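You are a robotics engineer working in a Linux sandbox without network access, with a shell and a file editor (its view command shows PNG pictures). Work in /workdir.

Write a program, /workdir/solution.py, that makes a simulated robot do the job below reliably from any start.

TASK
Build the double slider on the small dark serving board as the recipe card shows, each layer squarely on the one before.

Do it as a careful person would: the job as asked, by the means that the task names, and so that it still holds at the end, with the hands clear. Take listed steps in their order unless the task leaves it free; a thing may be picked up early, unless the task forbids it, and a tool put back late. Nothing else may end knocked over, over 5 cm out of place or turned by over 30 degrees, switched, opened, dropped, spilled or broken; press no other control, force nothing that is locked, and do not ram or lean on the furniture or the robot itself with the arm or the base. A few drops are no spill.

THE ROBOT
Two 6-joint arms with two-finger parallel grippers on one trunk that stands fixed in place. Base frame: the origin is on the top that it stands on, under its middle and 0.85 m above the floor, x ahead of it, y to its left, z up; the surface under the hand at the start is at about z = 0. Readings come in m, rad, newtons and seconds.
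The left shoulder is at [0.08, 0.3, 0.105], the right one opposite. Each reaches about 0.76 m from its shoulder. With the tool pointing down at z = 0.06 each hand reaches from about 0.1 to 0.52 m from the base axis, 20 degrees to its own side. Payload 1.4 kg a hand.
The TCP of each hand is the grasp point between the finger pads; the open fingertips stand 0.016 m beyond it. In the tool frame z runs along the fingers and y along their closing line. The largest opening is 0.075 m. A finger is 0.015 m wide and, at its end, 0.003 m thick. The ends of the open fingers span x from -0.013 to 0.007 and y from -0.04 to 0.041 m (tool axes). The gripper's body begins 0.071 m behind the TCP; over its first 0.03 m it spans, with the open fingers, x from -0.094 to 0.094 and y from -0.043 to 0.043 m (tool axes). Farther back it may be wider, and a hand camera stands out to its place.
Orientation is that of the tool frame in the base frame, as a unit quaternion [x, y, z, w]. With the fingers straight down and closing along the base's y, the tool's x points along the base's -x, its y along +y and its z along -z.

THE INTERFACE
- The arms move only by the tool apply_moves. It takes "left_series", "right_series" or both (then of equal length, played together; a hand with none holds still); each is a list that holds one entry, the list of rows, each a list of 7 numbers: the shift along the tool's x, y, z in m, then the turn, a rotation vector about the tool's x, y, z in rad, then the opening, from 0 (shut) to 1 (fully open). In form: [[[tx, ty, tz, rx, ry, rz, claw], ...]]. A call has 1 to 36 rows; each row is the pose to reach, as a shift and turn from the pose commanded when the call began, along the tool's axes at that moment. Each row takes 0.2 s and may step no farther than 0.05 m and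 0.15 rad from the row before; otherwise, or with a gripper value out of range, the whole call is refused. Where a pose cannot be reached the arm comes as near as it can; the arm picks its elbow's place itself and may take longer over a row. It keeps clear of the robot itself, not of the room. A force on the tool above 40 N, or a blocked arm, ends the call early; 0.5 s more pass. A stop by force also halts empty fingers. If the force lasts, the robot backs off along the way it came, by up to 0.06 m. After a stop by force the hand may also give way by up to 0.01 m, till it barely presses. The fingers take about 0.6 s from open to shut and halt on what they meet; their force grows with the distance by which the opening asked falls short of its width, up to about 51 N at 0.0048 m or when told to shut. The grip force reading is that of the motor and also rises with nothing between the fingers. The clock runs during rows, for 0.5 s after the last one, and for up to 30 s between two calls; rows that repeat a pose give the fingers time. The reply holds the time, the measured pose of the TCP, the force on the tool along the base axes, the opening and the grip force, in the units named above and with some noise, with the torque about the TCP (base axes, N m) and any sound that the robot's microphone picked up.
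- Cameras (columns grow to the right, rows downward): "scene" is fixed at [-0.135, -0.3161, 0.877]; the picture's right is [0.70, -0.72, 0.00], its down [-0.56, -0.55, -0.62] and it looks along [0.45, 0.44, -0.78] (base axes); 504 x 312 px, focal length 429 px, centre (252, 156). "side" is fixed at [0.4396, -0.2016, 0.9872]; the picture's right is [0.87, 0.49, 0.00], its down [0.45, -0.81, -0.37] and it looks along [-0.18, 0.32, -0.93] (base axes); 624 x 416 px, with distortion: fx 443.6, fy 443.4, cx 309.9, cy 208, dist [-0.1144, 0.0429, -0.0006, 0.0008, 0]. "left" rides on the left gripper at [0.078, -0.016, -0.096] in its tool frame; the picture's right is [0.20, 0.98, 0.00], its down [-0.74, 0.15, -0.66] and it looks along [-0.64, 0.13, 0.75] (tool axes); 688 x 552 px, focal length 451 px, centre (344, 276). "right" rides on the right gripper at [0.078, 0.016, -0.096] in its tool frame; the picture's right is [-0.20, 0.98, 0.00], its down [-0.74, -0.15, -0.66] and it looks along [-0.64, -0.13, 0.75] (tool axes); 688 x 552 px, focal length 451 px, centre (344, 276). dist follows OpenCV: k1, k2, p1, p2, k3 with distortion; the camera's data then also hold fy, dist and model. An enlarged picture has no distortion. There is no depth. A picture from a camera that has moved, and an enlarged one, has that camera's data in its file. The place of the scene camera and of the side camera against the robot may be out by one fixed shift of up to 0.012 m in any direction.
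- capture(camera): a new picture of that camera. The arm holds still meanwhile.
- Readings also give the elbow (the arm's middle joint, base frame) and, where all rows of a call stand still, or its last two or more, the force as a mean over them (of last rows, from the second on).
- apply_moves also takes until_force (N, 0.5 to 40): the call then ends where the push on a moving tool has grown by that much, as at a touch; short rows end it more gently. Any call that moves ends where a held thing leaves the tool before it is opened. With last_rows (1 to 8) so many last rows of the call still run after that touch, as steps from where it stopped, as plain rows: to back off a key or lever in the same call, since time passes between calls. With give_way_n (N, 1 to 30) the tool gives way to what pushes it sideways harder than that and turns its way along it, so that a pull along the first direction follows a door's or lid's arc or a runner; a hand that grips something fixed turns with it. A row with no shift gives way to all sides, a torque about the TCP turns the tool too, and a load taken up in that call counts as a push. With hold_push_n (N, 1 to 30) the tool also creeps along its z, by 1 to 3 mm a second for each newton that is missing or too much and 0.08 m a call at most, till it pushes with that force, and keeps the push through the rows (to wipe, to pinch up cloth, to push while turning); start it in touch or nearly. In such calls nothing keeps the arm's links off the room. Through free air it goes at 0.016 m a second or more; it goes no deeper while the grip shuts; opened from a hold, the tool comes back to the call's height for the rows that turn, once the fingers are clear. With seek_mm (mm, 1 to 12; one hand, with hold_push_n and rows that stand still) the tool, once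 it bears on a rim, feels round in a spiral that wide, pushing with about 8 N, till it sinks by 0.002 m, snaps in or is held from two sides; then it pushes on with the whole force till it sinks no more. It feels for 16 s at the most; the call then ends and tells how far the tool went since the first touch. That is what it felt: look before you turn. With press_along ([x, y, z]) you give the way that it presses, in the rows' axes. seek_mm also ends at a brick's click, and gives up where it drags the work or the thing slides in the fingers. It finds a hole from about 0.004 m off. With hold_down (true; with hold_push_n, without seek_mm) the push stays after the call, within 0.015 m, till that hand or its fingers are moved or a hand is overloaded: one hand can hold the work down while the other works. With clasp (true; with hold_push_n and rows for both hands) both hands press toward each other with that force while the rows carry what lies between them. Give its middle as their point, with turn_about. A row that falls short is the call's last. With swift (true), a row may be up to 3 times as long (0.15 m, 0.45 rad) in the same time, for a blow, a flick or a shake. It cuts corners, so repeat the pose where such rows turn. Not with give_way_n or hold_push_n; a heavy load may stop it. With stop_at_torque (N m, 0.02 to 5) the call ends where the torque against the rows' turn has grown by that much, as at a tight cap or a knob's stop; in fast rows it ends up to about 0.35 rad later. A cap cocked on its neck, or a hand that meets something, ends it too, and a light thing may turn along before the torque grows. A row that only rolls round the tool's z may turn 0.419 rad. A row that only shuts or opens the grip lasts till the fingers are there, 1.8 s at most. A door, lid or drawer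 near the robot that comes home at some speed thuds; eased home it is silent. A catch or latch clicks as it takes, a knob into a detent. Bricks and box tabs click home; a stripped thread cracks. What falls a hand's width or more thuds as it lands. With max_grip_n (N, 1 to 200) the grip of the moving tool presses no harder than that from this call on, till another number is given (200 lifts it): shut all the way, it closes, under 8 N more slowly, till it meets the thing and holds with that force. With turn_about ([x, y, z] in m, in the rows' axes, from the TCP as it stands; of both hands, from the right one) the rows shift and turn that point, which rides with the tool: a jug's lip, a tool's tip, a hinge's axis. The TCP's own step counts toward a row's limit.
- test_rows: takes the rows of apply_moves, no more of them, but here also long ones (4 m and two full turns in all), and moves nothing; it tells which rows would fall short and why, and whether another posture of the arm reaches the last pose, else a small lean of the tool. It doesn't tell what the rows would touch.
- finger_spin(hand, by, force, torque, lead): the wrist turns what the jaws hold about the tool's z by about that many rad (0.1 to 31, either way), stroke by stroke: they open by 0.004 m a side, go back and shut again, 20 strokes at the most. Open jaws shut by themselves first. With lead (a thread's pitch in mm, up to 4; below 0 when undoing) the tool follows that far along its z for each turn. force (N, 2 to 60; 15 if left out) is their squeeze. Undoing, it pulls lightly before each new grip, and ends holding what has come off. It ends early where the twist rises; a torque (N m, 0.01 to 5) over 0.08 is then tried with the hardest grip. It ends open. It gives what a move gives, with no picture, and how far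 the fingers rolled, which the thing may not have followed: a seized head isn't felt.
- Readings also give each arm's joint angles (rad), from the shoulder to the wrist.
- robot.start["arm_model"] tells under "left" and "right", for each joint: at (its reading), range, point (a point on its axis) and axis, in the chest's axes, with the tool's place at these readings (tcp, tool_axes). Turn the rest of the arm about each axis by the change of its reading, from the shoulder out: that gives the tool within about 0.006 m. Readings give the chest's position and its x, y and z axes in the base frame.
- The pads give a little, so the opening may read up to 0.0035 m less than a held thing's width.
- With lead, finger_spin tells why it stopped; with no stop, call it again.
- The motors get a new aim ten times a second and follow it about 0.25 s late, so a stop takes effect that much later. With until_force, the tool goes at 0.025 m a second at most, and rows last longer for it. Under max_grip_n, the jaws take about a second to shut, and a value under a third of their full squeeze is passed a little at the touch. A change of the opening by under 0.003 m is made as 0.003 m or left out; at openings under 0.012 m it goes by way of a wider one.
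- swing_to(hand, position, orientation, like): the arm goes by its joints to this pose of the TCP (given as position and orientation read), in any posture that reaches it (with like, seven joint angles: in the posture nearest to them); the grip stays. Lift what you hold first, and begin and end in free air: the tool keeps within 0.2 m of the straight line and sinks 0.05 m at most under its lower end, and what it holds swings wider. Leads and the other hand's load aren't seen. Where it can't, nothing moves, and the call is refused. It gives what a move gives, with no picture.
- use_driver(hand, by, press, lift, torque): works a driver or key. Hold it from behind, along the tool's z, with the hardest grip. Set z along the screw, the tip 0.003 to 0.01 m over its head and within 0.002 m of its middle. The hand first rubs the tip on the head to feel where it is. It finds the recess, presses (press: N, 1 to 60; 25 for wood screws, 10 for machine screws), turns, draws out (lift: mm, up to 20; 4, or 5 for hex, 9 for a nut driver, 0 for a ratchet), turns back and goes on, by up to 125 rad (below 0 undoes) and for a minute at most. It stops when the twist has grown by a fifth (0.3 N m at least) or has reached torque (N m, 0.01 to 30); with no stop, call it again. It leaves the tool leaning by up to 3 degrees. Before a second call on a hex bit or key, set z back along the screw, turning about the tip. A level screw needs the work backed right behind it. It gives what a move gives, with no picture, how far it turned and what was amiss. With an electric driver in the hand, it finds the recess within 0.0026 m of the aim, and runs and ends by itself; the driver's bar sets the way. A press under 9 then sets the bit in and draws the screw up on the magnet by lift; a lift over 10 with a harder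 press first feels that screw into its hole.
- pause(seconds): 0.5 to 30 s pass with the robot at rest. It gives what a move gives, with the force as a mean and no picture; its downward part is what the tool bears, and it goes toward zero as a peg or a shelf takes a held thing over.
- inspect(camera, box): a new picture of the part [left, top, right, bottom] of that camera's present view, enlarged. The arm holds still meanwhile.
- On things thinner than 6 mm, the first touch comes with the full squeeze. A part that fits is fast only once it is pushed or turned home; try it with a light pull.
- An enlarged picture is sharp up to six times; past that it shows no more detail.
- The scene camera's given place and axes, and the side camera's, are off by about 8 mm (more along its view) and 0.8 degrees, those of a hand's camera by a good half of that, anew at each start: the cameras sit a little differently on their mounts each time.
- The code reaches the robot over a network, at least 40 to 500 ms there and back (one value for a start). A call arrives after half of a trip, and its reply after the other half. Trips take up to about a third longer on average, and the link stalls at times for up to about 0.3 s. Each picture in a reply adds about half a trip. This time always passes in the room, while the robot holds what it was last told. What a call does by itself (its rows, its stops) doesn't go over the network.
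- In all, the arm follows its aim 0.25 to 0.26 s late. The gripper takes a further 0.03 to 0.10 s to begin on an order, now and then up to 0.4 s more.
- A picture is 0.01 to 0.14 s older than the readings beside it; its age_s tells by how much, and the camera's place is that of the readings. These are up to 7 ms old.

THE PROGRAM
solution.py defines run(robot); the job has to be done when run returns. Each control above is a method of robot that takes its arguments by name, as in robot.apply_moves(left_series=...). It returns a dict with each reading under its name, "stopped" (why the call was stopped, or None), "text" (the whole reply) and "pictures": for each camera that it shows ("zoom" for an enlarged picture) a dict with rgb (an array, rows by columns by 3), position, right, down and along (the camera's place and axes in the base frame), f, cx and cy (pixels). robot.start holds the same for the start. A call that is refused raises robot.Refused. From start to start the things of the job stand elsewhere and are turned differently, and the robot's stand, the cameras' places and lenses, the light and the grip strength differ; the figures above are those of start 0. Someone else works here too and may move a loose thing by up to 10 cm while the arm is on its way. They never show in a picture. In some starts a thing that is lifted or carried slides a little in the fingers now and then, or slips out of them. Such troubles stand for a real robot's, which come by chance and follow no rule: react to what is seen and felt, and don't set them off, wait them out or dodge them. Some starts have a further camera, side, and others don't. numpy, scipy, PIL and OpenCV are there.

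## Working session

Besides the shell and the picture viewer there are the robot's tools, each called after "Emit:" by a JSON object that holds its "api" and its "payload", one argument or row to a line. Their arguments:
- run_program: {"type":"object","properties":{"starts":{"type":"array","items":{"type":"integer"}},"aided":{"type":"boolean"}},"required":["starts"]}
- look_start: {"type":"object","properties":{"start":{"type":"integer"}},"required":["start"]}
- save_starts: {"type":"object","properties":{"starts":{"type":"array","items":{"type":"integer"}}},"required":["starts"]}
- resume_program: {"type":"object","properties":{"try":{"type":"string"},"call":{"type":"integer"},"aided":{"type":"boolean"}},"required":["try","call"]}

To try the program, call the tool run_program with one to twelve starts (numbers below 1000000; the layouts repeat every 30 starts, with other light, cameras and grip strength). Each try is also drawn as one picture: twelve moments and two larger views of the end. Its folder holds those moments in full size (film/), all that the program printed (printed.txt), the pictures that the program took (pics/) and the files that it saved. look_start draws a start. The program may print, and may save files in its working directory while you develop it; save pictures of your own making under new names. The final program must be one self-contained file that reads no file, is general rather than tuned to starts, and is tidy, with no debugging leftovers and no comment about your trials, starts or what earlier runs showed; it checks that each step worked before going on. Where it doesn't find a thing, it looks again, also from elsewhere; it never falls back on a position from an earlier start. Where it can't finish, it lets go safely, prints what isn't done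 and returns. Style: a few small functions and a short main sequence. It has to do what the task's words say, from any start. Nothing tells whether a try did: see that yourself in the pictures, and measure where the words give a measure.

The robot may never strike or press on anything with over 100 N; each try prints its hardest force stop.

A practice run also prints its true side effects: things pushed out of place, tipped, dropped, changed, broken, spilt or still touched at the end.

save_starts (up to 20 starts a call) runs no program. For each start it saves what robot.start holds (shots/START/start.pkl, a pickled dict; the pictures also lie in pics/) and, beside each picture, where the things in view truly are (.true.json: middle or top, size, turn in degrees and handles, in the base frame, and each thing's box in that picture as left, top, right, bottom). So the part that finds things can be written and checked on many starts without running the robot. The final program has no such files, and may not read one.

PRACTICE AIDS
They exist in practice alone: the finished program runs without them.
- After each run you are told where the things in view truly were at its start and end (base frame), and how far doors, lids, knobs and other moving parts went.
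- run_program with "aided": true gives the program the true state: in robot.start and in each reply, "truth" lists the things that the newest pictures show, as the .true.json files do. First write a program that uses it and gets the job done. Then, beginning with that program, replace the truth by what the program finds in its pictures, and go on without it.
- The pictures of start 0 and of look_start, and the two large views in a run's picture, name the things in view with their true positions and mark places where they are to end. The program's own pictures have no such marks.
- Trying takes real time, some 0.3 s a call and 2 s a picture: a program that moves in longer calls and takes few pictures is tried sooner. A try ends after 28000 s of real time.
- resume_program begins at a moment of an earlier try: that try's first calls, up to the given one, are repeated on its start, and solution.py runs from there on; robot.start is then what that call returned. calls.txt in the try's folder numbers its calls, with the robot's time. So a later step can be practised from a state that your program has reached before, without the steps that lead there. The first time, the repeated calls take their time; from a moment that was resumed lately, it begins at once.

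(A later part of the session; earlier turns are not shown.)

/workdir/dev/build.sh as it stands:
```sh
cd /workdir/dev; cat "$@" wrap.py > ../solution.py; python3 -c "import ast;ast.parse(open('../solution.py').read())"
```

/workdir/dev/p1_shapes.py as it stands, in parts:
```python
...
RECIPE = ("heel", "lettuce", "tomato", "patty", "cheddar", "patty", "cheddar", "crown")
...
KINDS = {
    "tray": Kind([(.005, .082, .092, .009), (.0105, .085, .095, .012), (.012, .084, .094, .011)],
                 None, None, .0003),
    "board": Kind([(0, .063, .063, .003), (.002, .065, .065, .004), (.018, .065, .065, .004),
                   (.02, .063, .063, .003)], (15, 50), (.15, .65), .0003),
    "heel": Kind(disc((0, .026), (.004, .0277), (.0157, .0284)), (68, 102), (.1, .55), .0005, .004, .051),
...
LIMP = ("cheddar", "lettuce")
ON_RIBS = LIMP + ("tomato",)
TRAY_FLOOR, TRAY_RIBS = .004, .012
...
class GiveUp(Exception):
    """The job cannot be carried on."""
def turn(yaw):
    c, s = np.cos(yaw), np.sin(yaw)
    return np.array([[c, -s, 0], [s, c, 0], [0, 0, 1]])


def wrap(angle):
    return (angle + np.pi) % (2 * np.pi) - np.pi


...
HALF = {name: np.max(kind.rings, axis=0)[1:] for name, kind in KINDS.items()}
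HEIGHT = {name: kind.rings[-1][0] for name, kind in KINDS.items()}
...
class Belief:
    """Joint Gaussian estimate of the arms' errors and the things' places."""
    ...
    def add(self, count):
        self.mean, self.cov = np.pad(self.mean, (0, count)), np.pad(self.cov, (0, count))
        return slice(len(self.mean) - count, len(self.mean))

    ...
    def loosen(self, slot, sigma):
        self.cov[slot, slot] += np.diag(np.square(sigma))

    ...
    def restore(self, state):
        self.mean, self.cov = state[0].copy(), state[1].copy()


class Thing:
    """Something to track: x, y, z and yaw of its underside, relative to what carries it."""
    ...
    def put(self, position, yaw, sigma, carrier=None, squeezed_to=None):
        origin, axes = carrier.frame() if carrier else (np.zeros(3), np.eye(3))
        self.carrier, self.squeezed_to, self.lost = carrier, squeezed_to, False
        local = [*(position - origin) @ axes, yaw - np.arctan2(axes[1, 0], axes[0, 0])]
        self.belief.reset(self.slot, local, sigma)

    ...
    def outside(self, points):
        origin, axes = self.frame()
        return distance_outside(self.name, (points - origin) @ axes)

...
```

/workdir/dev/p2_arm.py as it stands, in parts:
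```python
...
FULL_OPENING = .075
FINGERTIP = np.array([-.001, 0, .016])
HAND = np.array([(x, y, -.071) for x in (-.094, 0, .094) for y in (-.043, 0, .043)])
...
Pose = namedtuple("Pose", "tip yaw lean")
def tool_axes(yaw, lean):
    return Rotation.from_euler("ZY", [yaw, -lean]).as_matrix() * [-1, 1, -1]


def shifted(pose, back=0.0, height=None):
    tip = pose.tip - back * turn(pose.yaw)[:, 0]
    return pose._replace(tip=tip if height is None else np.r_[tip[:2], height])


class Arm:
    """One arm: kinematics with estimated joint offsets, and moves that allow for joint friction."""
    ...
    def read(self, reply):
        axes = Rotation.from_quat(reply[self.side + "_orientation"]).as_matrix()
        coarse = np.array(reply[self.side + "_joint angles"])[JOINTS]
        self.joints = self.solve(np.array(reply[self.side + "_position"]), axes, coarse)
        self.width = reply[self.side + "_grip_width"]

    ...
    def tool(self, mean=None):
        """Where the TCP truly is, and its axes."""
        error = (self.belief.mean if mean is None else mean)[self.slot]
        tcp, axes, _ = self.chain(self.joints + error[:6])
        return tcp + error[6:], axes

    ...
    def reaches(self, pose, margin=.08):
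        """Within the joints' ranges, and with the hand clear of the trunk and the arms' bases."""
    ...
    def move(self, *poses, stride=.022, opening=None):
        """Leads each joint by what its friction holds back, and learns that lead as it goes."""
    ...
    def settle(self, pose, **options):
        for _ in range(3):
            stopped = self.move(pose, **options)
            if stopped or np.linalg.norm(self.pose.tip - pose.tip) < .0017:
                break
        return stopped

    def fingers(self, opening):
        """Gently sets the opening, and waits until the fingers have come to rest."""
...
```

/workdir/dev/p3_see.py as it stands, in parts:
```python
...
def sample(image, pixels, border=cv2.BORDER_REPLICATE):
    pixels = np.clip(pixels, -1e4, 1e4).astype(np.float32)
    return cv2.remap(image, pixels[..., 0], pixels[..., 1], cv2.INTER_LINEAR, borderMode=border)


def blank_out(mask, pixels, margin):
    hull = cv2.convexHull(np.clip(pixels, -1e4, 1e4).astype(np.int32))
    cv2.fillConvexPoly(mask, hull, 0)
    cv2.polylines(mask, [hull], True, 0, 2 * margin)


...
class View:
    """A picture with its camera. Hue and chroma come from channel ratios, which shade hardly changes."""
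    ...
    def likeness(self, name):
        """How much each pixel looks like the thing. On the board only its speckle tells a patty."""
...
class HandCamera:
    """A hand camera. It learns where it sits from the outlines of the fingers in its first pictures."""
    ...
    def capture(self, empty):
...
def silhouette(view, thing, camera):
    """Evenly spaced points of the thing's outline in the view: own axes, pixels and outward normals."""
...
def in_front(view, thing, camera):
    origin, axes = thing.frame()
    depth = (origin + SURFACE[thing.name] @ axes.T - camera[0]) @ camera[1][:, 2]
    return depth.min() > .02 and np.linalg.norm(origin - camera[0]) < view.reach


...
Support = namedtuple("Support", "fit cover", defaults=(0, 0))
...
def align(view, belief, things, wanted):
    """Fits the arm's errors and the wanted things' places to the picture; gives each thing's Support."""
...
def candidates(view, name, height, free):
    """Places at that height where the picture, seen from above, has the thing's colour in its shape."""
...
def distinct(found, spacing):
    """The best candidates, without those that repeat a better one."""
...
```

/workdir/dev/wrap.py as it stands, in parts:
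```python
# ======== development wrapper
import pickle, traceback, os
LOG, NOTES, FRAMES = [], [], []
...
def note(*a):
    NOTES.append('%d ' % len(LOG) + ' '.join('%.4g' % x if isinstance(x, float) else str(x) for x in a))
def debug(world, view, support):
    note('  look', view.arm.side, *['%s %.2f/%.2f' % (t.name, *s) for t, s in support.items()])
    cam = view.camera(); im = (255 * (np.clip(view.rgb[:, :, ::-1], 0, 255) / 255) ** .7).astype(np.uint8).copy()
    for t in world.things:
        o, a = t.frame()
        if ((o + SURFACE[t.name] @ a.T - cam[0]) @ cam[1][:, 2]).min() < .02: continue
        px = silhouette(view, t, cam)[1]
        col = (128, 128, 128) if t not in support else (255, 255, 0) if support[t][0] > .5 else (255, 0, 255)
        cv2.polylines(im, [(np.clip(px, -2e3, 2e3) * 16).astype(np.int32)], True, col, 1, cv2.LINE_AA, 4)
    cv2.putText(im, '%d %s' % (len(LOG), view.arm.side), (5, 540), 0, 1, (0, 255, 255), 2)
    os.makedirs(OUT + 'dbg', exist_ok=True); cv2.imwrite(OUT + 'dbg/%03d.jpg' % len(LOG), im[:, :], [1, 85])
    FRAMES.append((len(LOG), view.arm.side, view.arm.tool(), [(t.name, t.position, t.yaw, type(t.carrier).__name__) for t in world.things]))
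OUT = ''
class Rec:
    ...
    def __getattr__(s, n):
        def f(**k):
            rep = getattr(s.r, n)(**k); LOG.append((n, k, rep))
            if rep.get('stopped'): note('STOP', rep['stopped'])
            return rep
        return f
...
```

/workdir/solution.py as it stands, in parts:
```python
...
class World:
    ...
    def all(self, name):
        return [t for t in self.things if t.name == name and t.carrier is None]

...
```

```bash
cd /workdir/dev; cat > p4_job.py <<'E'
# ---------------------------------------------------------------- the scene

class Scene:
    """All that is known about the things, kept up to date by looking."""

    def __init__(self, robot):
        self.robot, self.belief = robot, Belief()
        self.arms = [Arm(robot, side, self.belief) for side in ("left", "right")]
        self.cameras = {arm: HandCamera(arm) for arm in self.arms}
        self.board = Thing(self.belief, "board")
        self.foods = [Thing(self.belief, name) for name in RECIPE]
        self.trays = [Thing(self.belief, "tray") for _ in range(2)]
        self.stack, self.handled, self.busy, self.taken_at = [], set(), None, None

    def known(self):
        return [t for t in [self.board] + self.foods + self.trays
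                if not (t.lost or t.carrier is self.board and self.board.lost)]

    def held(self):
        return next((food for food in self.known() if food.squeezed_to), None)

    def stack_top(self):
        return (self.stack[-1] if self.stack else self.board).top

    def stack_axis(self):
        return (self.stack[0] if self.stack else self.board).position[:2]

    def travel_height(self):
        return max([.05] + [food.top + .022 for food in self.foods if food.carrier is self.board])

    def floor_at(self, point):
        if not self.board.lost and self.board.outside(point) < 0:
            return HEIGHT["board"]
        return TRAY_FLOOR if any(tray.lost or tray.outside(point) < 0 for tray in self.trays) else 0

    def look(self, arm):
        """Takes a picture, follows the known things in it and searches it for the lost ones."""
        view = self.cameras[arm].capture(empty=not self.held())
        for thing in set(self.known()) - set(self.stack):
            self.belief.loosen(thing.slot, (.002, .0003, .001, .02) if thing.squeezed_to else (.0003, .0003, 0, .003))
        before = self.belief.state()
        support = self.follow(view, self.known())
        first = dict(support)
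        gone = [t for t, s in support.items() if s.fit < .4 and s.cover > .35 and t not in self.stack
                and np.linalg.norm(t.position - view.camera()[0]) < .3]
        if self.held() in gone and fills_its_outline(view, self.held()):
            gone.remove(self.held())
        if gone:
            self.belief.restore(before)
            for thing in gone:
                thing.lost = True
            support = self.follow(view, self.known())
        for group in ([self.board], self.foods, self.trays):
            support.update(self.search(view, group))
        debug(self, view, support, {t: first[t] for t in gone})
        return support

    def follow(self, view, wanted):
        view.off_board[:] = 1
        if not self.board.lost and in_front(view, self.board, view.camera()):
            blank_out(view.off_board, silhouette(view, self.board, view.camera())[1], 3)
        return align(view, self.belief, self.known(), [t for t in wanted if t not in self.stack[:-1]])

    def sightings(self, view, name):
        """Where in the view a thing of that name may be, apart from the things already known."""
        free, camera = view.free.copy(), view.camera()
        for thing in self.known():
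            if thing.name != "tray" and (thing is not self.board or name == "tray") and in_front(view, thing, camera):
                blank_out(free, silhouette(view, thing, camera)[1], 2)
        if name in ("tray", "board"):
            free[view.chroma > .7] = 0
            return distinct(candidates(view, name, 0, free), .05)[:4]
        found = candidates(view, name, TRAY_RIBS if name in ON_RIBS else TRAY_FLOOR, free)
        if self.stack and not self.board.lost and not self.held() and any(f.name == name for f in self.handled):
            found += [c for c in candidates(view, name, self.stack_top(), view.free)
                      if np.linalg.norm(c.position[:2] - self.stack_axis()) < .03]
        return distinct(found, .03)[:4]

    def search(self, view, group):
        """Tries the sightings of lost things, best first, and keeps those whose outline fits."""
        support = {}
        found = [c for name in {t.name for t in group if t.lost} for c in self.sightings(view, name)]
        for sighting in sorted(found, key=lambda c: -c.score):
            lost = [t for t in group if t.lost and t.name == sighting.name]
            if not lost or any(not t.lost and np.linalg.norm(t.position - sighting.position) < .03
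                               and t not in self.stack for t in group):
                continue
            thing = min(lost, key=lambda t: np.linalg.norm(t.position - sighting.position) if t.ever_seen else .12)
            before, carrier, outcomes = self.belief.state(), thing.carrier, []
            for yaw in sighting.yaw + np.pi / 2 * np.arange(2 if thing.name == "tray" else 1):
                self.suppose(view, thing, sighting.position, yaw)
                outcomes.append((self.follow(view, [thing]).get(thing, Support()), self.belief.state()))
                self.belief.restore(before)
            best, state = max(outcomes, key=lambda outcome: outcome[0].fit)
            note("    try", thing.name, sighting.score, sighting.position * 1e3, *["%.2f/%.2f" % o[0] for o in outcomes])
            if best.fit > .68 and best.cover > .45:
                self.belief.restore(state)
                support[thing], thing.ever_seen = best, True
            else:
                thing.lost, thing.carrier = True, carrier
        return support

    def suppose(self, view, thing, position, yaw):
        """Puts the thing where it was sighted, resting on whatever is there."""
        height, carrier = 0, None
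        if thing is self.board:
            yaw = thing.yaw + wrap(4 * (yaw - thing.yaw)) / 4
        elif thing.name != "tray":
            height = max(self.floor_at(position), position[2] * (position[2] > HEIGHT["board"]))
            height = TRAY_RIBS if height == TRAY_FLOOR and thing.name in ON_RIBS else height
            carrier = self.board if height >= HEIGHT["board"] else None
        ray = position - view.camera()[0]
        doubt = .004 if thing in self.handled else .0004 * (thing.name in RECIPE) + .0001
        thing.put(position + ray * (height - position[2]) / ray[2], yaw, (.03, .03, doubt, .3), carrier)

    def hints(self, name):
        """Where the fixed cameras see something like the thing."""
        found = []
        for camera in sorted({"scene", "side"} & set(self.robot.start["pictures"])):
            found += self.sightings(View(self.robot.capture(camera=camera)["pictures"][camera]), name)
        return [c.position for c in distinct(found, .08)[:3]]

    def use(self, arm):
        """Only one arm is out at a time; the other waits beside its base."""
        if self.busy not in (None, arm):
            self.withdraw(self.busy)
        if arm and self.busy is not arm and not self.cameras[arm].finger_views:
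            self.withdraw(arm, 0)
        self.busy = arm

    def withdraw(self, arm, outward=.2):
        bearing = outward * np.sign(arm.pivots[0, 1])
        rest = Pose(np.r_[arm.pivots[0, :2] + .21 * turn(bearing)[:2, 0], .11], bearing, 0)
        self.travel(arm, rest)

    def travel(self, arm, pose):
        """Up over everything, then across."""
        high, now = self.travel_height(), arm.pose
        way = [shifted(now, height=high)] * int(now.tip[2] < high - .004)
        return arm.move(*way, pose, stride=.018 if self.held() else .028)

    def survey(self, spot):
        """Looks at a spot from close to the nearest arm's base, where nothing can be in the way."""
        arm = self.busy if self.held() else min(self.arms, key=lambda a: np.linalg.norm(a.pivots[0] - spot))
        bearing, distance = arm.bearing(spot), np.linalg.norm((spot - arm.pivots[0])[:2])
        lean = np.clip(np.arctan2(distance - .12, .21) - .45, 0, .55)
        for radius in np.arange(.19, .28, .015):
            pose = Pose(np.r_[arm.pivots[0, :2] + radius * turn(bearing)[:2, 0], .11 + .06 * lean], bearing, lean)
            if arm.reaches(pose):
                self.use(arm)
                self.travel(arm, pose)
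                self.look(arm)
                return

    def spots(self, thing):
        if thing.ever_seen:
            yield thing.position
        yield from self.hints(thing.name)
        if not self.held():
            self.use(None)
            yield from self.hints(thing.name)
        for arm, distance, bearing in product(self.arms, (.25, .42), (.1, -.4, -.9, -1.3)):
            yield arm.pivots[0] + distance * turn(bearing * np.sign(arm.pivots[0, 1]))[:, 0]

    def locate(self, *alike):
        """Looks around until one of these things is found, and gives it."""
        spots = self.spots(alike[0])
        while all(thing.lost for thing in alike):
            spot = next(spots, None)
            if spot is None:
                raise GiveUp("I cannot find the " + alike[0].name)
            note("survey", alike[0].name, spot * 1e3)
            self.survey(spot)
        return next(thing for thing in alike if not thing.lost)


def fills_its_outline(view, thing):
    pixels = silhouette(view, thing, view.camera())[1]
    inside = pixels.mean(0) + np.array([.3, .55, .8])[:, None, None] * (pixels - pixels.mean(0))
    fill = sample(view.likeness(thing.name), inside)[sample(view.free, inside) > 0].mean()
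    note("    fill", fill)
    return fill > .6


# ---------------------------------------------------------------- picking and placing

def approach_opening(food):
    return min(FULL_OPENING, 2 * HALF[food.name][0] + (.011 if food.name in ON_RIBS else .015))


def finger_room(scene, food, pose):
    """How far the open fingertips stay from other things and from the trays' rims."""
    across = approach_opening(food) / 2 + .004
    corners = pose.tip + np.array(list(product((-.007, .007), (-across, across), [0]))) @ turn(pose.yaw).T
    return min([.009] + [np.abs(t.outside(corners) + .003).min() if t.name == "tray" else t.outside(corners).min()
                         for t in scene.known() if t is not food and (t.name == "tray" or t.top > pose.tip[2])])


def clears_stack(scene, pose):
    hand = pose.tip + (HAND - FINGERTIP) @ tool_axes(pose.yaw, pose.lean).T
    return not np.any((np.linalg.norm(hand[:, :2] - scene.stack_axis(), axis=1) < .06)
                      & (hand[:, 2] < scene.stack_top() + .008))


def grip_poses(scene, arm, food, lean):
    """Ways to take the food, best first. What lies on ribs is gripped across them."""
    position, bearing = food.position, arm.bearing(food.position)
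    on_stack = food.carrier is scene.board and position[2] > scene.stack_top() - .005
    floor = scene.stack_top() if on_stack else scene.floor_at(position)
    height = max(position[2] + KINDS[food.name].tips, floor + (-.001 if food.name in LIMP else .0015))
    tray = next((t for t in scene.trays if not t.lost and t.outside(position) < 0), None)
    if food.name in ON_RIBS and tray:
        yaws = tray.yaw + np.array([1, -1]) * np.pi / 2
    else:
        yaws = bearing + np.radians(np.arange(-80, 81, 8))
    if food.name == "cheddar":
        yaws = np.unique(np.round(yaws + wrap(4 * (food.yaw - yaws)) / 4, 4))
    poses = [Pose(np.r_[position[:2], height + .006 * np.sin(lean)], yaw, lean) for yaw in yaws]
    return sorted(poses, key=lambda p: abs(wrap(p.yaw - bearing)) - 150 * finger_room(scene, food, p))


def plan(scene, food):
    """The arm and the most upright grip with which both the food and the stack are in reach."""
    high = scene.travel_height()
    arms = sorted(scene.arms, key=lambda a: np.linalg.norm(a.pivots[0] - food.position))
    for leans, arm in product((np.arange(0, .46, .05), np.arange(.5, .76, .05)), arms):
        for lean in leans:
            over = Pose(np.r_[scene.stack_axis(), high], arm.bearing(scene.board.position), lean)
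            if arm.reaches(over) and arm.reaches(shifted(over, -.015)):
                for pose in grip_poses(scene, arm, food, lean)[:8]:
                    if arm.reaches(pose) and arm.reaches(shifted(pose, height=high)) and clears_stack(scene, pose):
                        return arm, pose
    raise GiveUp("no arm reaches both the %s and the board" % food.name)


def standing_back(arm, pose, back, height):
    views = [shifted(pose, share * back, height) for share in (1, .6, .3, 0)]
    return next((view for view in views if arm.reaches(view)), views[-1])


def approach(scene, arm, aim, needed, back, hover):
    """Closes in on the pose aim() with a look at each stage. False if something moved or went missing."""
    for stage, slack in enumerate((.02, .006, .003)):
        goal = aim()
        if stage == 0:
            scene.travel(arm, standing_back(arm, goal, back, max(scene.travel_height(), .06)))
        else:
            arm.settle(shifted(goal, height=goal.tip[2] + hover * (stage == 1)), stride=.012 / stage)
        support = scene.look(arm)
        if any(t.lost or t not in support for t in needed) or np.linalg.norm(aim().tip - goal.tip) > slack:
            note("approach broken", stage)
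            return False
    note("arrived", (arm.pose.tip - aim().tip) * 1e3)
    return np.linalg.norm(arm.pose.tip - aim().tip) < .005


def pick(scene, food):
    """Takes the food up. Gives the lean of the grip, or None if the food is not in the hand."""
    arm, pose = plan(scene, food)
    note("plan", food.name, arm.side, pose.lean, wrap(pose.yaw - arm.bearing(pose.tip)))
    scene.use(arm)
    arm.fingers(approach_opening(food))

    def aim():
        return min(grip_poses(scene, arm, food, pose.lean), key=lambda p: abs(wrap(p.yaw - pose.yaw)))

    if not approach(scene, arm, aim, [food], .035, food.top + .012 - pose.tip[2]):
        return None
    scene.taken_at = arm.pose
    arm.fingers(KINDS[food.name].grip)
    now = arm.pose
    arm.level, across = arm.tool()[1].T @ turn(now.yaw), turn(now.yaw)[:, 1]
    centred = food.position - across * (across @ (food.position - now.tip))
    food.put(centred, now.yaw, (.002, .0005, .001, .03), arm, arm.width)
    scene.handled.add(food)
    arm.move(shifted(now, height=max(scene.travel_height(), now.tip[2] + .025)), stride=.008)
    scene.look(arm)
    note("held", scene.belief.mean[food.slot] * 1e3, arm.width)
    return pose.lean if scene.held() else None


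def place(scene, food, lean):
    """Lowers the held food to just above the stack's axis and lets go."""
    arm = scene.busy

    def aim():
        yaw, held = arm.bearing(scene.board.position), scene.belief.mean[food.slot][:3]
        tip = np.r_[scene.stack_axis(), scene.stack_top() + .002] - turn(yaw) @ held
        tip[2] = max(tip[2], scene.stack_top() + .002 + .006 * np.sin(lean))
        poses = [Pose(tip + [0, 0, .03 * more], yaw, lean + more) for more in np.arange(0, .36, .05)]
        return next((p for p in poses if arm.reaches(shifted(p, height=p.tip[2] + .012))), poses[-1])

    for _ in range(5):
        scene.locate(scene.board)
        if scene.held() and approach(scene, arm, aim, [food, scene.board], .055, .012):
            break
        if not scene.held():
            return
    else:
        raise GiveUp("I cannot bring the %s over the board" % food.name)
    note("release", scene.belief.mean[food.slot] * 1e3, arm.width)
    food.put(np.r_[food.position[:2], scene.stack_top()], food.yaw, (.003, .003, .001, .1), scene.board)
    arm.fingers(FULL_OPENING)
    above = shifted(arm.pose, height=food.top + .01)
    arm.move(above, standing_back(arm, above, .04, food.top + .02), stride=.01)
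    scene.look(arm)
    note("placed", scene.belief.mean[food.slot] * 1e3)


def sits_squarely(scene, food):
    return not food.lost and food.carrier is scene.board and abs(food.position[2] - scene.stack_top()) < .006 \
        and np.linalg.norm(food.position[:2] - scene.stack_axis()) < (.007 if scene.stack else .02)


def add_layer(scene, name):
    spare = [food for food in scene.foods if food.name == name and food not in scene.stack]
    for _ in range(8):
        food = scene.locate(*([f for f in spare if f in scene.handled] or spare))
        scene.locate(scene.board)
        if sits_squarely(scene, food):
            scene.stack.append(food)
            return
        lean = pick(scene, food)
        if lean is not None:
            place(scene, food, lean)
    raise GiveUp("the %s will not sit squarely on the stack" % name)


def let_go(scene):
    """Lays down whatever is still held where it was taken, and clears the hands."""
    if scene.held():
        scene.travel(scene.busy, shifted(scene.taken_at, height=scene.travel_height()))
        scene.busy.move(shifted(scene.taken_at, height=scene.taken_at.tip[2] + .002), stride=.008)
        scene.busy.fingers(approach_opening(scene.held()))
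    scene.use(None)


def run(robot):
    scene = Scene(robot)
    try:
        for name in RECIPE:
            add_layer(scene, name)
    except (GiveUp, robot.Refused) as reason:
        print("Not done: %s. Still to be stacked: %s." % (reason, ", ".join(RECIPE[len(scene.stack):])))
    let_go(scene)
E
python3 - <<'E'
s=open('/workdir/dev/wrap.py').read()
s=s.replace("def debug(world, view, support):\n    note('  look', view.arm.side, *['%s %.2f/%.2f' % (t.name, *s) for t, s in support.items()])",
"def debug(world, view, support, gone={}):\n    view.arm = view.hand.arm\n    note('  look', view.arm.side[0], *['%s %.2f/%.2f' % (t.name[:3], *s) for t, s in support.items()], *['GONE-%s %.2f/%.2f' % (t.name, *s) for t, s in gone.items()])")
s=s.replace("for t in world.things:\n        o, a","for t in world.known():\n        o, a").replace("for t in world.things]))","for t in world.known()]))")
s=s.replace("            if rep.get('stopped'): note('STOP', rep['stopped'])\n","""            if n == 'apply_moves':
                for l in rep['text'].split('\\n'):
                    if not re.match(r'(time_s|left_|right_|chest|stops so far|(left|right) joints allow)', l): note('SAYS', l[:170])
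""").replace("import pickle, traceback, os","import pickle, traceback, os, re")
open('/workdir/dev/wrap.py','w').write(s)
E
echo "sh /workdir/dev/build.sh p1_shapes.py p2_arm.py p3_see.py p4_job.py" > b.sh; sh b.sh
```

```text
(no output)
```

Emit:
{"api": "run_program", "payload": {
  "starts": [0,3],
  "aided": true
}}

```text
start 0: the program ran to its end; ended at 319 s after 183 calls; force stops 0; side effects: none; picture: runs/010_start0/film.png
truly, at the start (base frame, m): slider heel middle [0.273, -0.113, 0.012]; lettuce leaf middle [0.398, 0.252, 0.013], its own corners [[0.375, 0.279, 0.013], [0.372, 0.229, 0.013], [0.42, 0.226, 0.013], [0.423, 0.275, 0.013]], 100% lying open; tomato slice middle [0.308, 0.258, 0.017]; slider patty middle [0.274, -0.193, 0.011]; slider patty middle [0.365, -0.189, 0.01]; cheddar slice middle [0.303, 0.178, 0.013], its own corners [[0.278, 0.206, 0.013], [0.275, 0.154, 0.013], [0.328, 0.15, 0.013], [0.331, 0.203, 0.013]], 100% lying open; cheddar slice middle [0.393, 0.172, 0.013], its own corners [[0.366, 0.199, 0.013], [0.367, 0.146, 0.013], [0.42, 0.146, 0.013], [0.42, 0.199, 0.013]], 100% lying open; slider crown middle [0.363, -0.113, 0.015]; serving board middle [0.204, 0.026, 0.01], turned -15.0 degrees; garnish tray middle [0.351, 0.215, 0.006], turned -94.0 degrees; bun tray middle [0.318, -0.152, 0.006], turned -90.0 degrees; recipe card middle [0.606, 0.115, 0.133], turned -99.0 degrees
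truly, at the end (base frame, m): slider heel middle [0.206, 0.03, 0.027]; lettuce leaf middle [0.208, 0.027, 0.036], its own corners [[0.22, 0.061, 0.036], [0.175, 0.038, 0.035], [0.197, -0.004, 0.036], [0.24, 0.017, 0.036]], 100% lying open; tomato slice middle [0.205, 0.03, 0.041]; slider patty middle [0.207, 0.031, 0.053]; slider patty middle [0.207, 0.034, 0.067]; cheddar slice middle [0.207, 0.027, 0.06], its own corners [[0.219, 0.062, 0.059], [0.171, 0.038, 0.06], [0.195, -0.009, 0.059], [0.243, 0.015, 0.059]], 100% lying open; cheddar slice middle [0.207, 0.028, 0.075], its own corners [[0.218, 0.063, 0.075], [0.171, 0.039, 0.075], [0.195, -0.008, 0.073], [0.243, 0.016, 0.075]], 100% lying open; slider crown middle [0.206, 0.03, 0.087]; serving board middle [0.204, 0.026, 0.01], turned -15.0 degrees; garnish tray middle [0.351, 0.215, 0.006], turned -94.0 degrees; bun tray middle [0.318, -0.152, 0.006], turned -90.0 degrees; recipe card middle [0.606, 0.115, 0.133], turned -99.0 degrees

start 3: the program ran to its end; ended at 346 s after 213 calls; force stops 0; side effects: none; picture: runs/010_start3/film.png
truly, at the start (base frame, m): slider heel middle [0.27, -0.221, 0.012]; lettuce leaf middle [0.3, 0.167, 0.013], its own corners [[0.274, 0.191, 0.013], [0.277, 0.141, 0.013], [0.324, 0.145, 0.013], [0.322, 0.193, 0.013]], 100% lying open; tomato slice middle [0.21, 0.163, 0.017]; slider patty middle [0.273, -0.302, 0.011]; slider patty middle [0.365, -0.295, 0.01]; cheddar slice middle [0.214, 0.083, 0.013], its own corners [[0.186, 0.108, 0.013], [0.189, 0.055, 0.013], [0.242, 0.057, 0.013], [0.239, 0.111, 0.013]], 100% lying open; cheddar slice middle [0.304, 0.088, 0.013], its own corners [[0.275, 0.111, 0.013], [0.281, 0.058, 0.013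], [0.334, 0.064, 0.013], [0.327, 0.118, 0.013]], 100% lying open; slider crown middle [0.36, -0.219, 0.015]; serving board middle [0.333, -0.062, 0.01], turned -174.0 degrees; bun tray middle [0.316, -0.259, 0.006], turned -88.0 degrees; garnish tray middle [0.257, 0.125, 0.006], turned -87.0 degrees; recipe card middle [0.582, -0.012, 0.133], turned -75.0 degrees
truly, at the end (base frame, m): slider heel middle [0.334, -0.06, 0.027]; lettuce leaf middle [0.334, -0.066, 0.036], its own corners [[0.341, -0.032, 0.036], [0.3, -0.061, 0.037], [0.328, -0.099, 0.035], [0.368, -0.072, 0.036]], 100% lying open; tomato slice middle [0.334, -0.062, 0.041]; slider patty middle [0.336, -0.059, 0.053]; slider patty middle [0.332, -0.058, 0.068]; cheddar slice middle [0.334, -0.062, 0.06], its own corners [[0.341, -0.025, 0.06], [0.297, -0.056, 0.06], [0.328, -0.099, 0.059], [0.372, -0.068, 0.06]], 100% lying open; cheddar slice middle [0.334, -0.061, 0.075], its own corners [[0.341, -0.024, 0.075], [0.297, -0.054, 0.074], [0.327, -0.098, 0.075], [0.371, -0.068, 0.074]], 100% lying open; slider crown middle [0.334, -0.06, 0.087]; serving board middle [0.333, -0.062, 0.01], turned -174.0 degrees; bun tray middle [0.316, -0.259, 0.006], turned -88.0 degrees; garnish tray middle [0.257, 0.127, 0.006], turned -86.0 degrees
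```

```bash
cd /workdir; ls; ls dev runs; wc -l dev/p*.py dev/wrap.py solution.py
```

```text
dev
pics
runs
shots
solution.py
start0
dev:
arm0.py
b.sh
ba.pkl
ba.py
base.py
build.sh
col.py
ds.py
e1.py
e2.py
e3.py
e4.py
e5.py
em.py
fing.pkl
fing.py
fr.py
kin.py
lag.py
lg.py
m.png
m1.png
m2.png
mont.py
p1_shapes.py
p2_arm.py
p3_see.py
p4_job.py
p4_v1.py
pv.py
sh.py
show.py
shp.py
sil.py
spk.py
stats.py
t1.py
t2.py
t3.py
tx.py
u.py
wrap.py
x1.py
x2.py

runs:
002_start0
003_start0
004_start0
004_start3
004_start5
005_start0
005_start1
005_start12
005_start15
005_start19
005_start2
005_start7
005_start9
006_start0
007_start0
008_start0
008_start3
009_start0
010_start0
010_start3
   150 dev/p1_shapes.py
   177 dev/p2_arm.py
   263 dev/p3_see.py
   345 dev/p4_job.py
   158 dev/p4_v1.py
    10 dev/pv.py
    39 dev/wrap.py
   974 solution.py
  2116 total
```

```bash
cd /workdir/dev; cat p1_shapes.py p2_arm.py
```

```text
"""Builds the double slider on the serving board, one checked layer at a time.

The fixed cameras only tell where to look. Each hand camera is calibrated on its own fingers, and
every picture then refines both the arm's errors and the places of the things from their outlines.
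"""
from collections import namedtuple
from itertools import product

import cv2
import numpy as np
from scipy.spatial.transform import Rotation

RECIPE = ("heel", "lettuce", "tomato", "patty", "cheddar", "patty", "cheddar", "crown")

# rings: the shape as rounded rectangles (height, half x, half y, corner radius), in metres
# hue, chroma: the range of its colour; rough: how far its outline may stray from that shape
# tips: height of the fingertips over its underside in a grip; grip: the opening that holds it
Kind = namedtuple("Kind", "rings hue chroma rough tips grip", defaults=(0, 0))


def disc(*profile):
    return [(z, radius, radius, radius) for z, radius in profile]


def plate(half, corner, thickness):
    return [(0, half, half, corner), (thickness, half, half, corner)]


KINDS = {
    "tray": Kind([(.005, .082, .092, .009), (.0105, .085, .095, .012), (.012, .084, .094, .011)],
                 None, None, .0003),
    "board": Kind([(0, .063, .063, .003), (.002, .065, .065, .004), (.018, .065, .065, .004),
                   (.02, .063, .063, .003)], (15, 50), (.15, .65), .0003),
    "heel": Kind(disc((0, .026), (.004, .0277), (.0157, .0284)), (68, 102), (.1, .55), .0005, .004, .051),
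    "crown": Kind(disc((.001, .028), (.0067, .0287), (.0154, .0257), (.023, .0174), (.026, .006)),
                  (48, 84), (.42, 1.3), .0005, .0025, .049),
    "patty": Kind(disc((0, .026), (.004, .0287), (.007, .0288), (.012, .026)),
                  (5, 45), (.12, .65), .0015, .0025, .051),
    "tomato": Kind(disc((0, .0267), (.008, .0267)), (0, 42), (.65, 3), .0005, -.001, .046),
    "cheddar": Kind(plate(.0267, .001, .002), (54, 88), (.55, 3), .0007, -.0045, .047),
    "lettuce": Kind(plate(.031, .026, .0015), (98, 135), (.3, 3), .002, -.0045, .053),
}
LIMP = ("cheddar", "lettuce")
ON_RIBS = LIMP + ("tomato",)
TRAY_FLOOR, TRAY_RIBS = .004, .012
GRIP_FORCE = 3.5


class GiveUp(Exception):
    """The job cannot be carried on."""


def turn(yaw):
    c, s = np.cos(yaw), np.sin(yaw)
    return np.array([[c, -s, 0], [s, c, 0], [0, 0, 1]])


def wrap(angle):
    return (angle + np.pi) % (2 * np.pi) - np.pi


def surface_points(rings, count=48):
    angles = (np.arange(count) + .5) * 2 * np.pi / count
    c, s = np.cos(angles), np.sin(angles)
    return np.vstack([np.c_[np.sign(c) * (x - r) + r * c, np.sign(s) * (y - r) + r * s, np.full(count, z)]
                      for z, x, y, r in rings])


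SURFACE = {name: surface_points(kind.rings) for name, kind in KINDS.items()}
HALF = {name: np.max(kind.rings, axis=0)[1:] for name, kind in KINDS.items()}
HEIGHT = {name: kind.rings[-1][0] for name, kind in KINDS.items()}


def distance_outside(name, points):
    """Signed distance of points, given in a thing's own axes, from its outline seen from above."""
    corner = HALF[name][2]
    over = np.abs(points[..., :2]) - HALF[name][:2] + corner
    return np.linalg.norm(np.maximum(over, 0), axis=-1) + np.minimum(over.max(-1), 0) - corner


class Belief:
    """Joint Gaussian estimate of the arms' errors and the things' places."""

    def __init__(self):
        self.mean, self.cov = np.zeros(0), np.zeros((0, 0))

    def add(self, count):
        self.mean, self.cov = np.pad(self.mean, (0, count)), np.pad(self.cov, (0, count))
        return slice(len(self.mean) - count, len(self.mean))

    def reset(self, slot, values, sigma):
        self.mean[slot] = values
        self.cov[slot, :] = self.cov[:, slot] = 0
        self.loosen(slot, sigma)

    def loosen(self, slot, sigma):
        self.cov[slot, slot] += np.diag(np.square(sigma))

    def state(self):
        return self.mean.copy(), self.cov.copy()

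    def restore(self, state):
        self.mean, self.cov = state[0].copy(), state[1].copy()


class Thing:
    """Something to track: x, y, z and yaw of its underside, relative to what carries it."""

    def __init__(self, belief, name):
        self.belief, self.name, self.slot = belief, name, belief.add(4)
        self.carrier, self.squeezed_to, self.ever_seen, self.lost = None, None, False, True
        belief.loosen(self.slot, [1] * 4)

    def frame(self, mean=None):
        mean = self.belief.mean if mean is None else mean
        origin, axes = self.carrier.frame(mean) if self.carrier else (np.zeros(3), np.eye(3))
        return origin + axes @ mean[self.slot][:3], axes @ turn(mean[self.slot][3])

    def put(self, position, yaw, sigma, carrier=None, squeezed_to=None):
        origin, axes = carrier.frame() if carrier else (np.zeros(3), np.eye(3))
        self.carrier, self.squeezed_to, self.lost = carrier, squeezed_to, False
        local = [*(position - origin) @ axes, yaw - np.arctan2(axes[1, 0], axes[0, 0])]
        self.belief.reset(self.slot, local, sigma)

    def deformed(self, points):
        """Between the fingers a thing gets narrower, and a limp one arches up."""
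        if not self.squeezed_to or self.name == "tomato":
            return points
        full = 2 * HALF[self.name][1]
        width = min(self.squeezed_to, full)
        arch = (self.name in LIMP) * 2 / np.pi * np.sqrt(width * (full - width))
        return points * [1, width / full, 1] + np.outer(arch * np.cos(np.pi * points[:, 1] / full), [0, 0, 1])

    def outside(self, points):
        origin, axes = self.frame()
        return distance_outside(self.name, (points - origin) @ axes)

    @property
    def position(self):
        return self.frame()[0]

    @property
    def yaw(self):
        return np.arctan2(*self.frame()[1][1::-1, 0])

    @property
    def top(self):
        return self.position[2] + HEIGHT[self.name]


# ---------------------------------------------------------------- arms

JOINTS = [0, 1, 3, 4, 5, 6]
FULL_OPENING = .075
FINGERTIP = np.array([-.001, 0, .016])
HAND = np.array([(x, y, -.071) for x in (-.094, 0, .094) for y in (-.043, 0, .043)])
JOINT_PLAY = np.array([6, 18, 16, 11, 11, 9]) * 1e-3
JOINT_ERROR = np.array([12, 12, 18, 65, 30, 40]) * 1e-3

# the place between the fingertips, the way the hand faces and how far the fingers lean that way
Pose = namedtuple("Pose", "tip yaw lean")


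def tool_axes(yaw, lean):
    return Rotation.from_euler("ZY", [yaw, -lean]).as_matrix() * [-1, 1, -1]


def shifted(pose, back=0.0, height=None):
    tip = pose.tip - back * turn(pose.yaw)[:, 0]
    return pose._replace(tip=tip if height is None else np.r_[tip[:2], height])


class Arm:
    """One arm: kinematics with estimated joint offsets, and moves that allow for joint friction."""

    def __init__(self, robot, side, belief):
        self.robot, self.side, self.belief = robot, side, belief
        model, chest = robot.start["arm_model"][side], np.array(robot.start["chest position"])
        self.home, self.limits, self.pivots, self.hinges = (
            np.array(model[key])[JOINTS] for key in ("at", "range", "point", "axis"))
        self.pivots, self.tcp = self.pivots + chest, np.array(model["tcp"]) + chest
        self.hinges /= np.linalg.norm(self.hinges, axis=1)[:, None]
        self.axes = Rotation.from_matrix(np.transpose(model["tool_axes"])).as_matrix()
        self.slot, self.opening, self.level = belief.add(9), FULL_OPENING, np.eye(3)
        self.read(robot.start)
        self.aim, self.lead = self.joints, np.array([-JOINT_PLAY, JOINT_PLAY])
        self.blur(JOINT_ERROR, .004)

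    def blur(self, joint_sigma, shift_sigma):
        """Makes the joint offsets and the place of the tool less certain."""
        spread = np.diag(np.r_[joint_sigma * np.ones(6), [shift_sigma] * 3])
        spread[6:, :6] = -self.chain(self.joints)[2][:3] * joint_sigma
        self.belief.cov[self.slot, self.slot] += spread @ spread.T

    def read(self, reply):
        axes = Rotation.from_quat(reply[self.side + "_orientation"]).as_matrix()
        coarse = np.array(reply[self.side + "_joint angles"])[JOINTS]
        self.joints = self.solve(np.array(reply[self.side + "_position"]), axes, coarse)
        self.width = reply[self.side + "_grip_width"]

    def chain(self, joints):
        """The TCP's position, axes and Jacobian at these joint angles."""
        shift, axes, pivots, hinges = np.zeros(3), np.eye(3), [], []
        turns = Rotation.from_rotvec(self.hinges * (joints - self.home)[:, None]).as_matrix()
        for pivot, hinge, step in zip(self.pivots, self.hinges, turns):
            pivots.append(axes @ pivot + shift)
            hinges.append(axes @ hinge)
            shift, axes = pivots[-1] - axes @ step @ pivot, axes @ step
        tcp = axes @ self.tcp + shift
        return tcp, axes @ self.axes, np.hstack([np.cross(hinges, tcp - pivots), hinges]).T

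    def solve(self, tcp, axes, joints):
        for _ in range(25):
            now, now_axes, jacobian = self.chain(joints)
            error = np.r_[tcp - now, Rotation.from_matrix(axes @ now_axes.T).as_rotvec()]
            if np.abs(error).max() < 2e-5:
                break
            step = np.linalg.solve(jacobian.T @ jacobian + 1e-5 * np.eye(6), jacobian.T @ error)
            joints = joints + step / max(1, np.abs(step).max() / .4)
        return joints

    def tool(self, mean=None):
        """Where the TCP truly is, and its axes."""
        error = (self.belief.mean if mean is None else mean)[self.slot]
        tcp, axes, _ = self.chain(self.joints + error[:6])
        return tcp + error[6:], axes

    def frame(self, mean=None):
        """Axes at the fingertips that were level when the hand last gripped."""
        tcp, axes = self.tool(mean)
        return tcp + axes @ FINGERTIP, axes @ self.level

    @property
    def pose(self):
        tcp, axes = self.tool()
        yaw = np.arctan2(-axes[0, 1], axes[1, 1])
        return Pose(tcp + axes @ FINGERTIP, yaw, np.arcsin(axes[:, 2] @ turn(yaw)[:, 0]))

    def bearing(self, point):
        return np.arctan2(*(point - self.pivots[0])[1::-1])

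    def joints_for(self, pose, near):
        error, axes = self.belief.mean[self.slot], tool_axes(pose.yaw, pose.lean)
        return self.solve(pose.tip - axes @ FINGERTIP - error[6:], axes, near + error[:6]) - error[:6]

    def reaches(self, pose, margin=.08):
        """Within the joints' ranges, and with the hand clear of the trunk and the arms' bases."""
        hand = pose.tip + (HAND - FINGERTIP) @ tool_axes(pose.yaw, pose.lean).T
        posts = np.array([(0, 0), self.pivots[0, :2], self.pivots[0, :2] * [1, -1]])
        if np.linalg.norm(hand[:, None, :2] - posts, axis=-1).min() < .09:
            return False
        bearing = self.bearing(pose.tip)
        joints = self.joints_for(pose, self.home + [-bearing, 0, 0, 0, 0, wrap(pose.yaw - bearing)])
        return np.all(np.abs(joints - self.limits.mean(1)) < np.ptp(self.limits, axis=1) / 2 - margin) \
            and joints[2] < 2.75

    def track(self, poses, stride):
        """Joint angles along eased straight lines through the poses."""
        path, start = [self.joints], self.pose
        for end in poses:
            swing = wrap(self.bearing(end.tip) - self.bearing(start.tip))
            swing += wrap(end.yaw - self.bearing(end.tip)) - wrap(start.yaw - self.bearing(start.tip))
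            count = max(np.linalg.norm(end.tip - start.tip) / stride, abs(swing) / .07,
                        abs(end.lean - start.lean) / .05)
            for t in (1 - np.cos(np.linspace(0, np.pi, int(count) + 2)[1:])) / 2:
                pose = Pose(start.tip + t * (end.tip - start.tip), start.yaw + t * swing,
                            start.lean + t * (end.lean - start.lean))
                path.append(np.clip(self.joints_for(pose, path[-1]), *(self.limits + [.03, -.03]).T))
            start = end
        return path[1:]

    def send(self, aims, opening, **options):
        """Plays joint aims as rows, split up where they would be too long. Tells why it stopped."""
        steps, self.opening = [], opening
        for before, aim in zip([self.aim] + aims, aims):
            motion = self.chain(before)[2] @ (aim - before)
            parts = int(max(np.linalg.norm(motion[:3]) / .045, np.linalg.norm(motion[3:]) / .135)) + 1
            steps += list(np.linspace(before, aim, parts + 1)[1:])
        for first in range(0, len(steps), 36):
            origin, axes, _ = self.chain(self.aim)
            rows = []
            for self.aim in steps[first:first + 36]:
                tcp, goal, _ = self.chain(self.aim)
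                rows.append([*(tcp - origin) @ axes, *Rotation.from_matrix(axes.T @ goal).as_rotvec(),
                             opening / FULL_OPENING])
            reply = self.robot.apply_moves(**{self.side + "_series": [np.array(rows).tolist()]}, **options)
            self.read(reply)
            if reply["stopped"]:
                self.aim = self.joints
                return reply["stopped"]
            if "out of reach" in reply["text"]:
                self.aim = self.joints + np.clip(self.aim - self.joints, *self.lead)
                return "out of reach"
        return None

    def move(self, *poses, stride=.022, opening=None):
        """Leads each joint by what its friction holds back, and learns that lead as it goes."""
        at, lead, way, aims = self.joints, self.aim - self.joints, np.zeros(6), []
        for joints in self.track(poses, stride):
            moving = np.abs(joints - at) > .0012
            way = np.where(moving, np.sign(joints - at), way)
            lead = np.where(moving, np.where(way > 0, self.lead[1], self.lead[0]), lead)
            at = np.where(moving, joints, at)
            aims.append(at + lead)
        opening = self.opening if opening is None else opening
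        stopped = self.send(aims + aims[-1:] * 3, opening)
        if not stopped:
            missed = np.clip(at - self.joints, -.006, .006)
            self.lead += .3 * missed * np.array([way < 0, way > 0])
        return stopped

    def settle(self, pose, **options):
        for _ in range(3):
            stopped = self.move(pose, **options)
            if stopped or np.linalg.norm(self.pose.tip - pose.tip) < .0017:
                break
        return stopped

    def fingers(self, opening):
        """Gently sets the opening, and waits until the fingers have come to rest."""
        for _ in range(4):
            before = self.width
            self.send([self.aim] * 3, opening, max_grip_n=GRIP_FORCE)
            if min(abs(self.width - before) / .0006, abs(self.width - opening) / .0015) < 1:
                break
```

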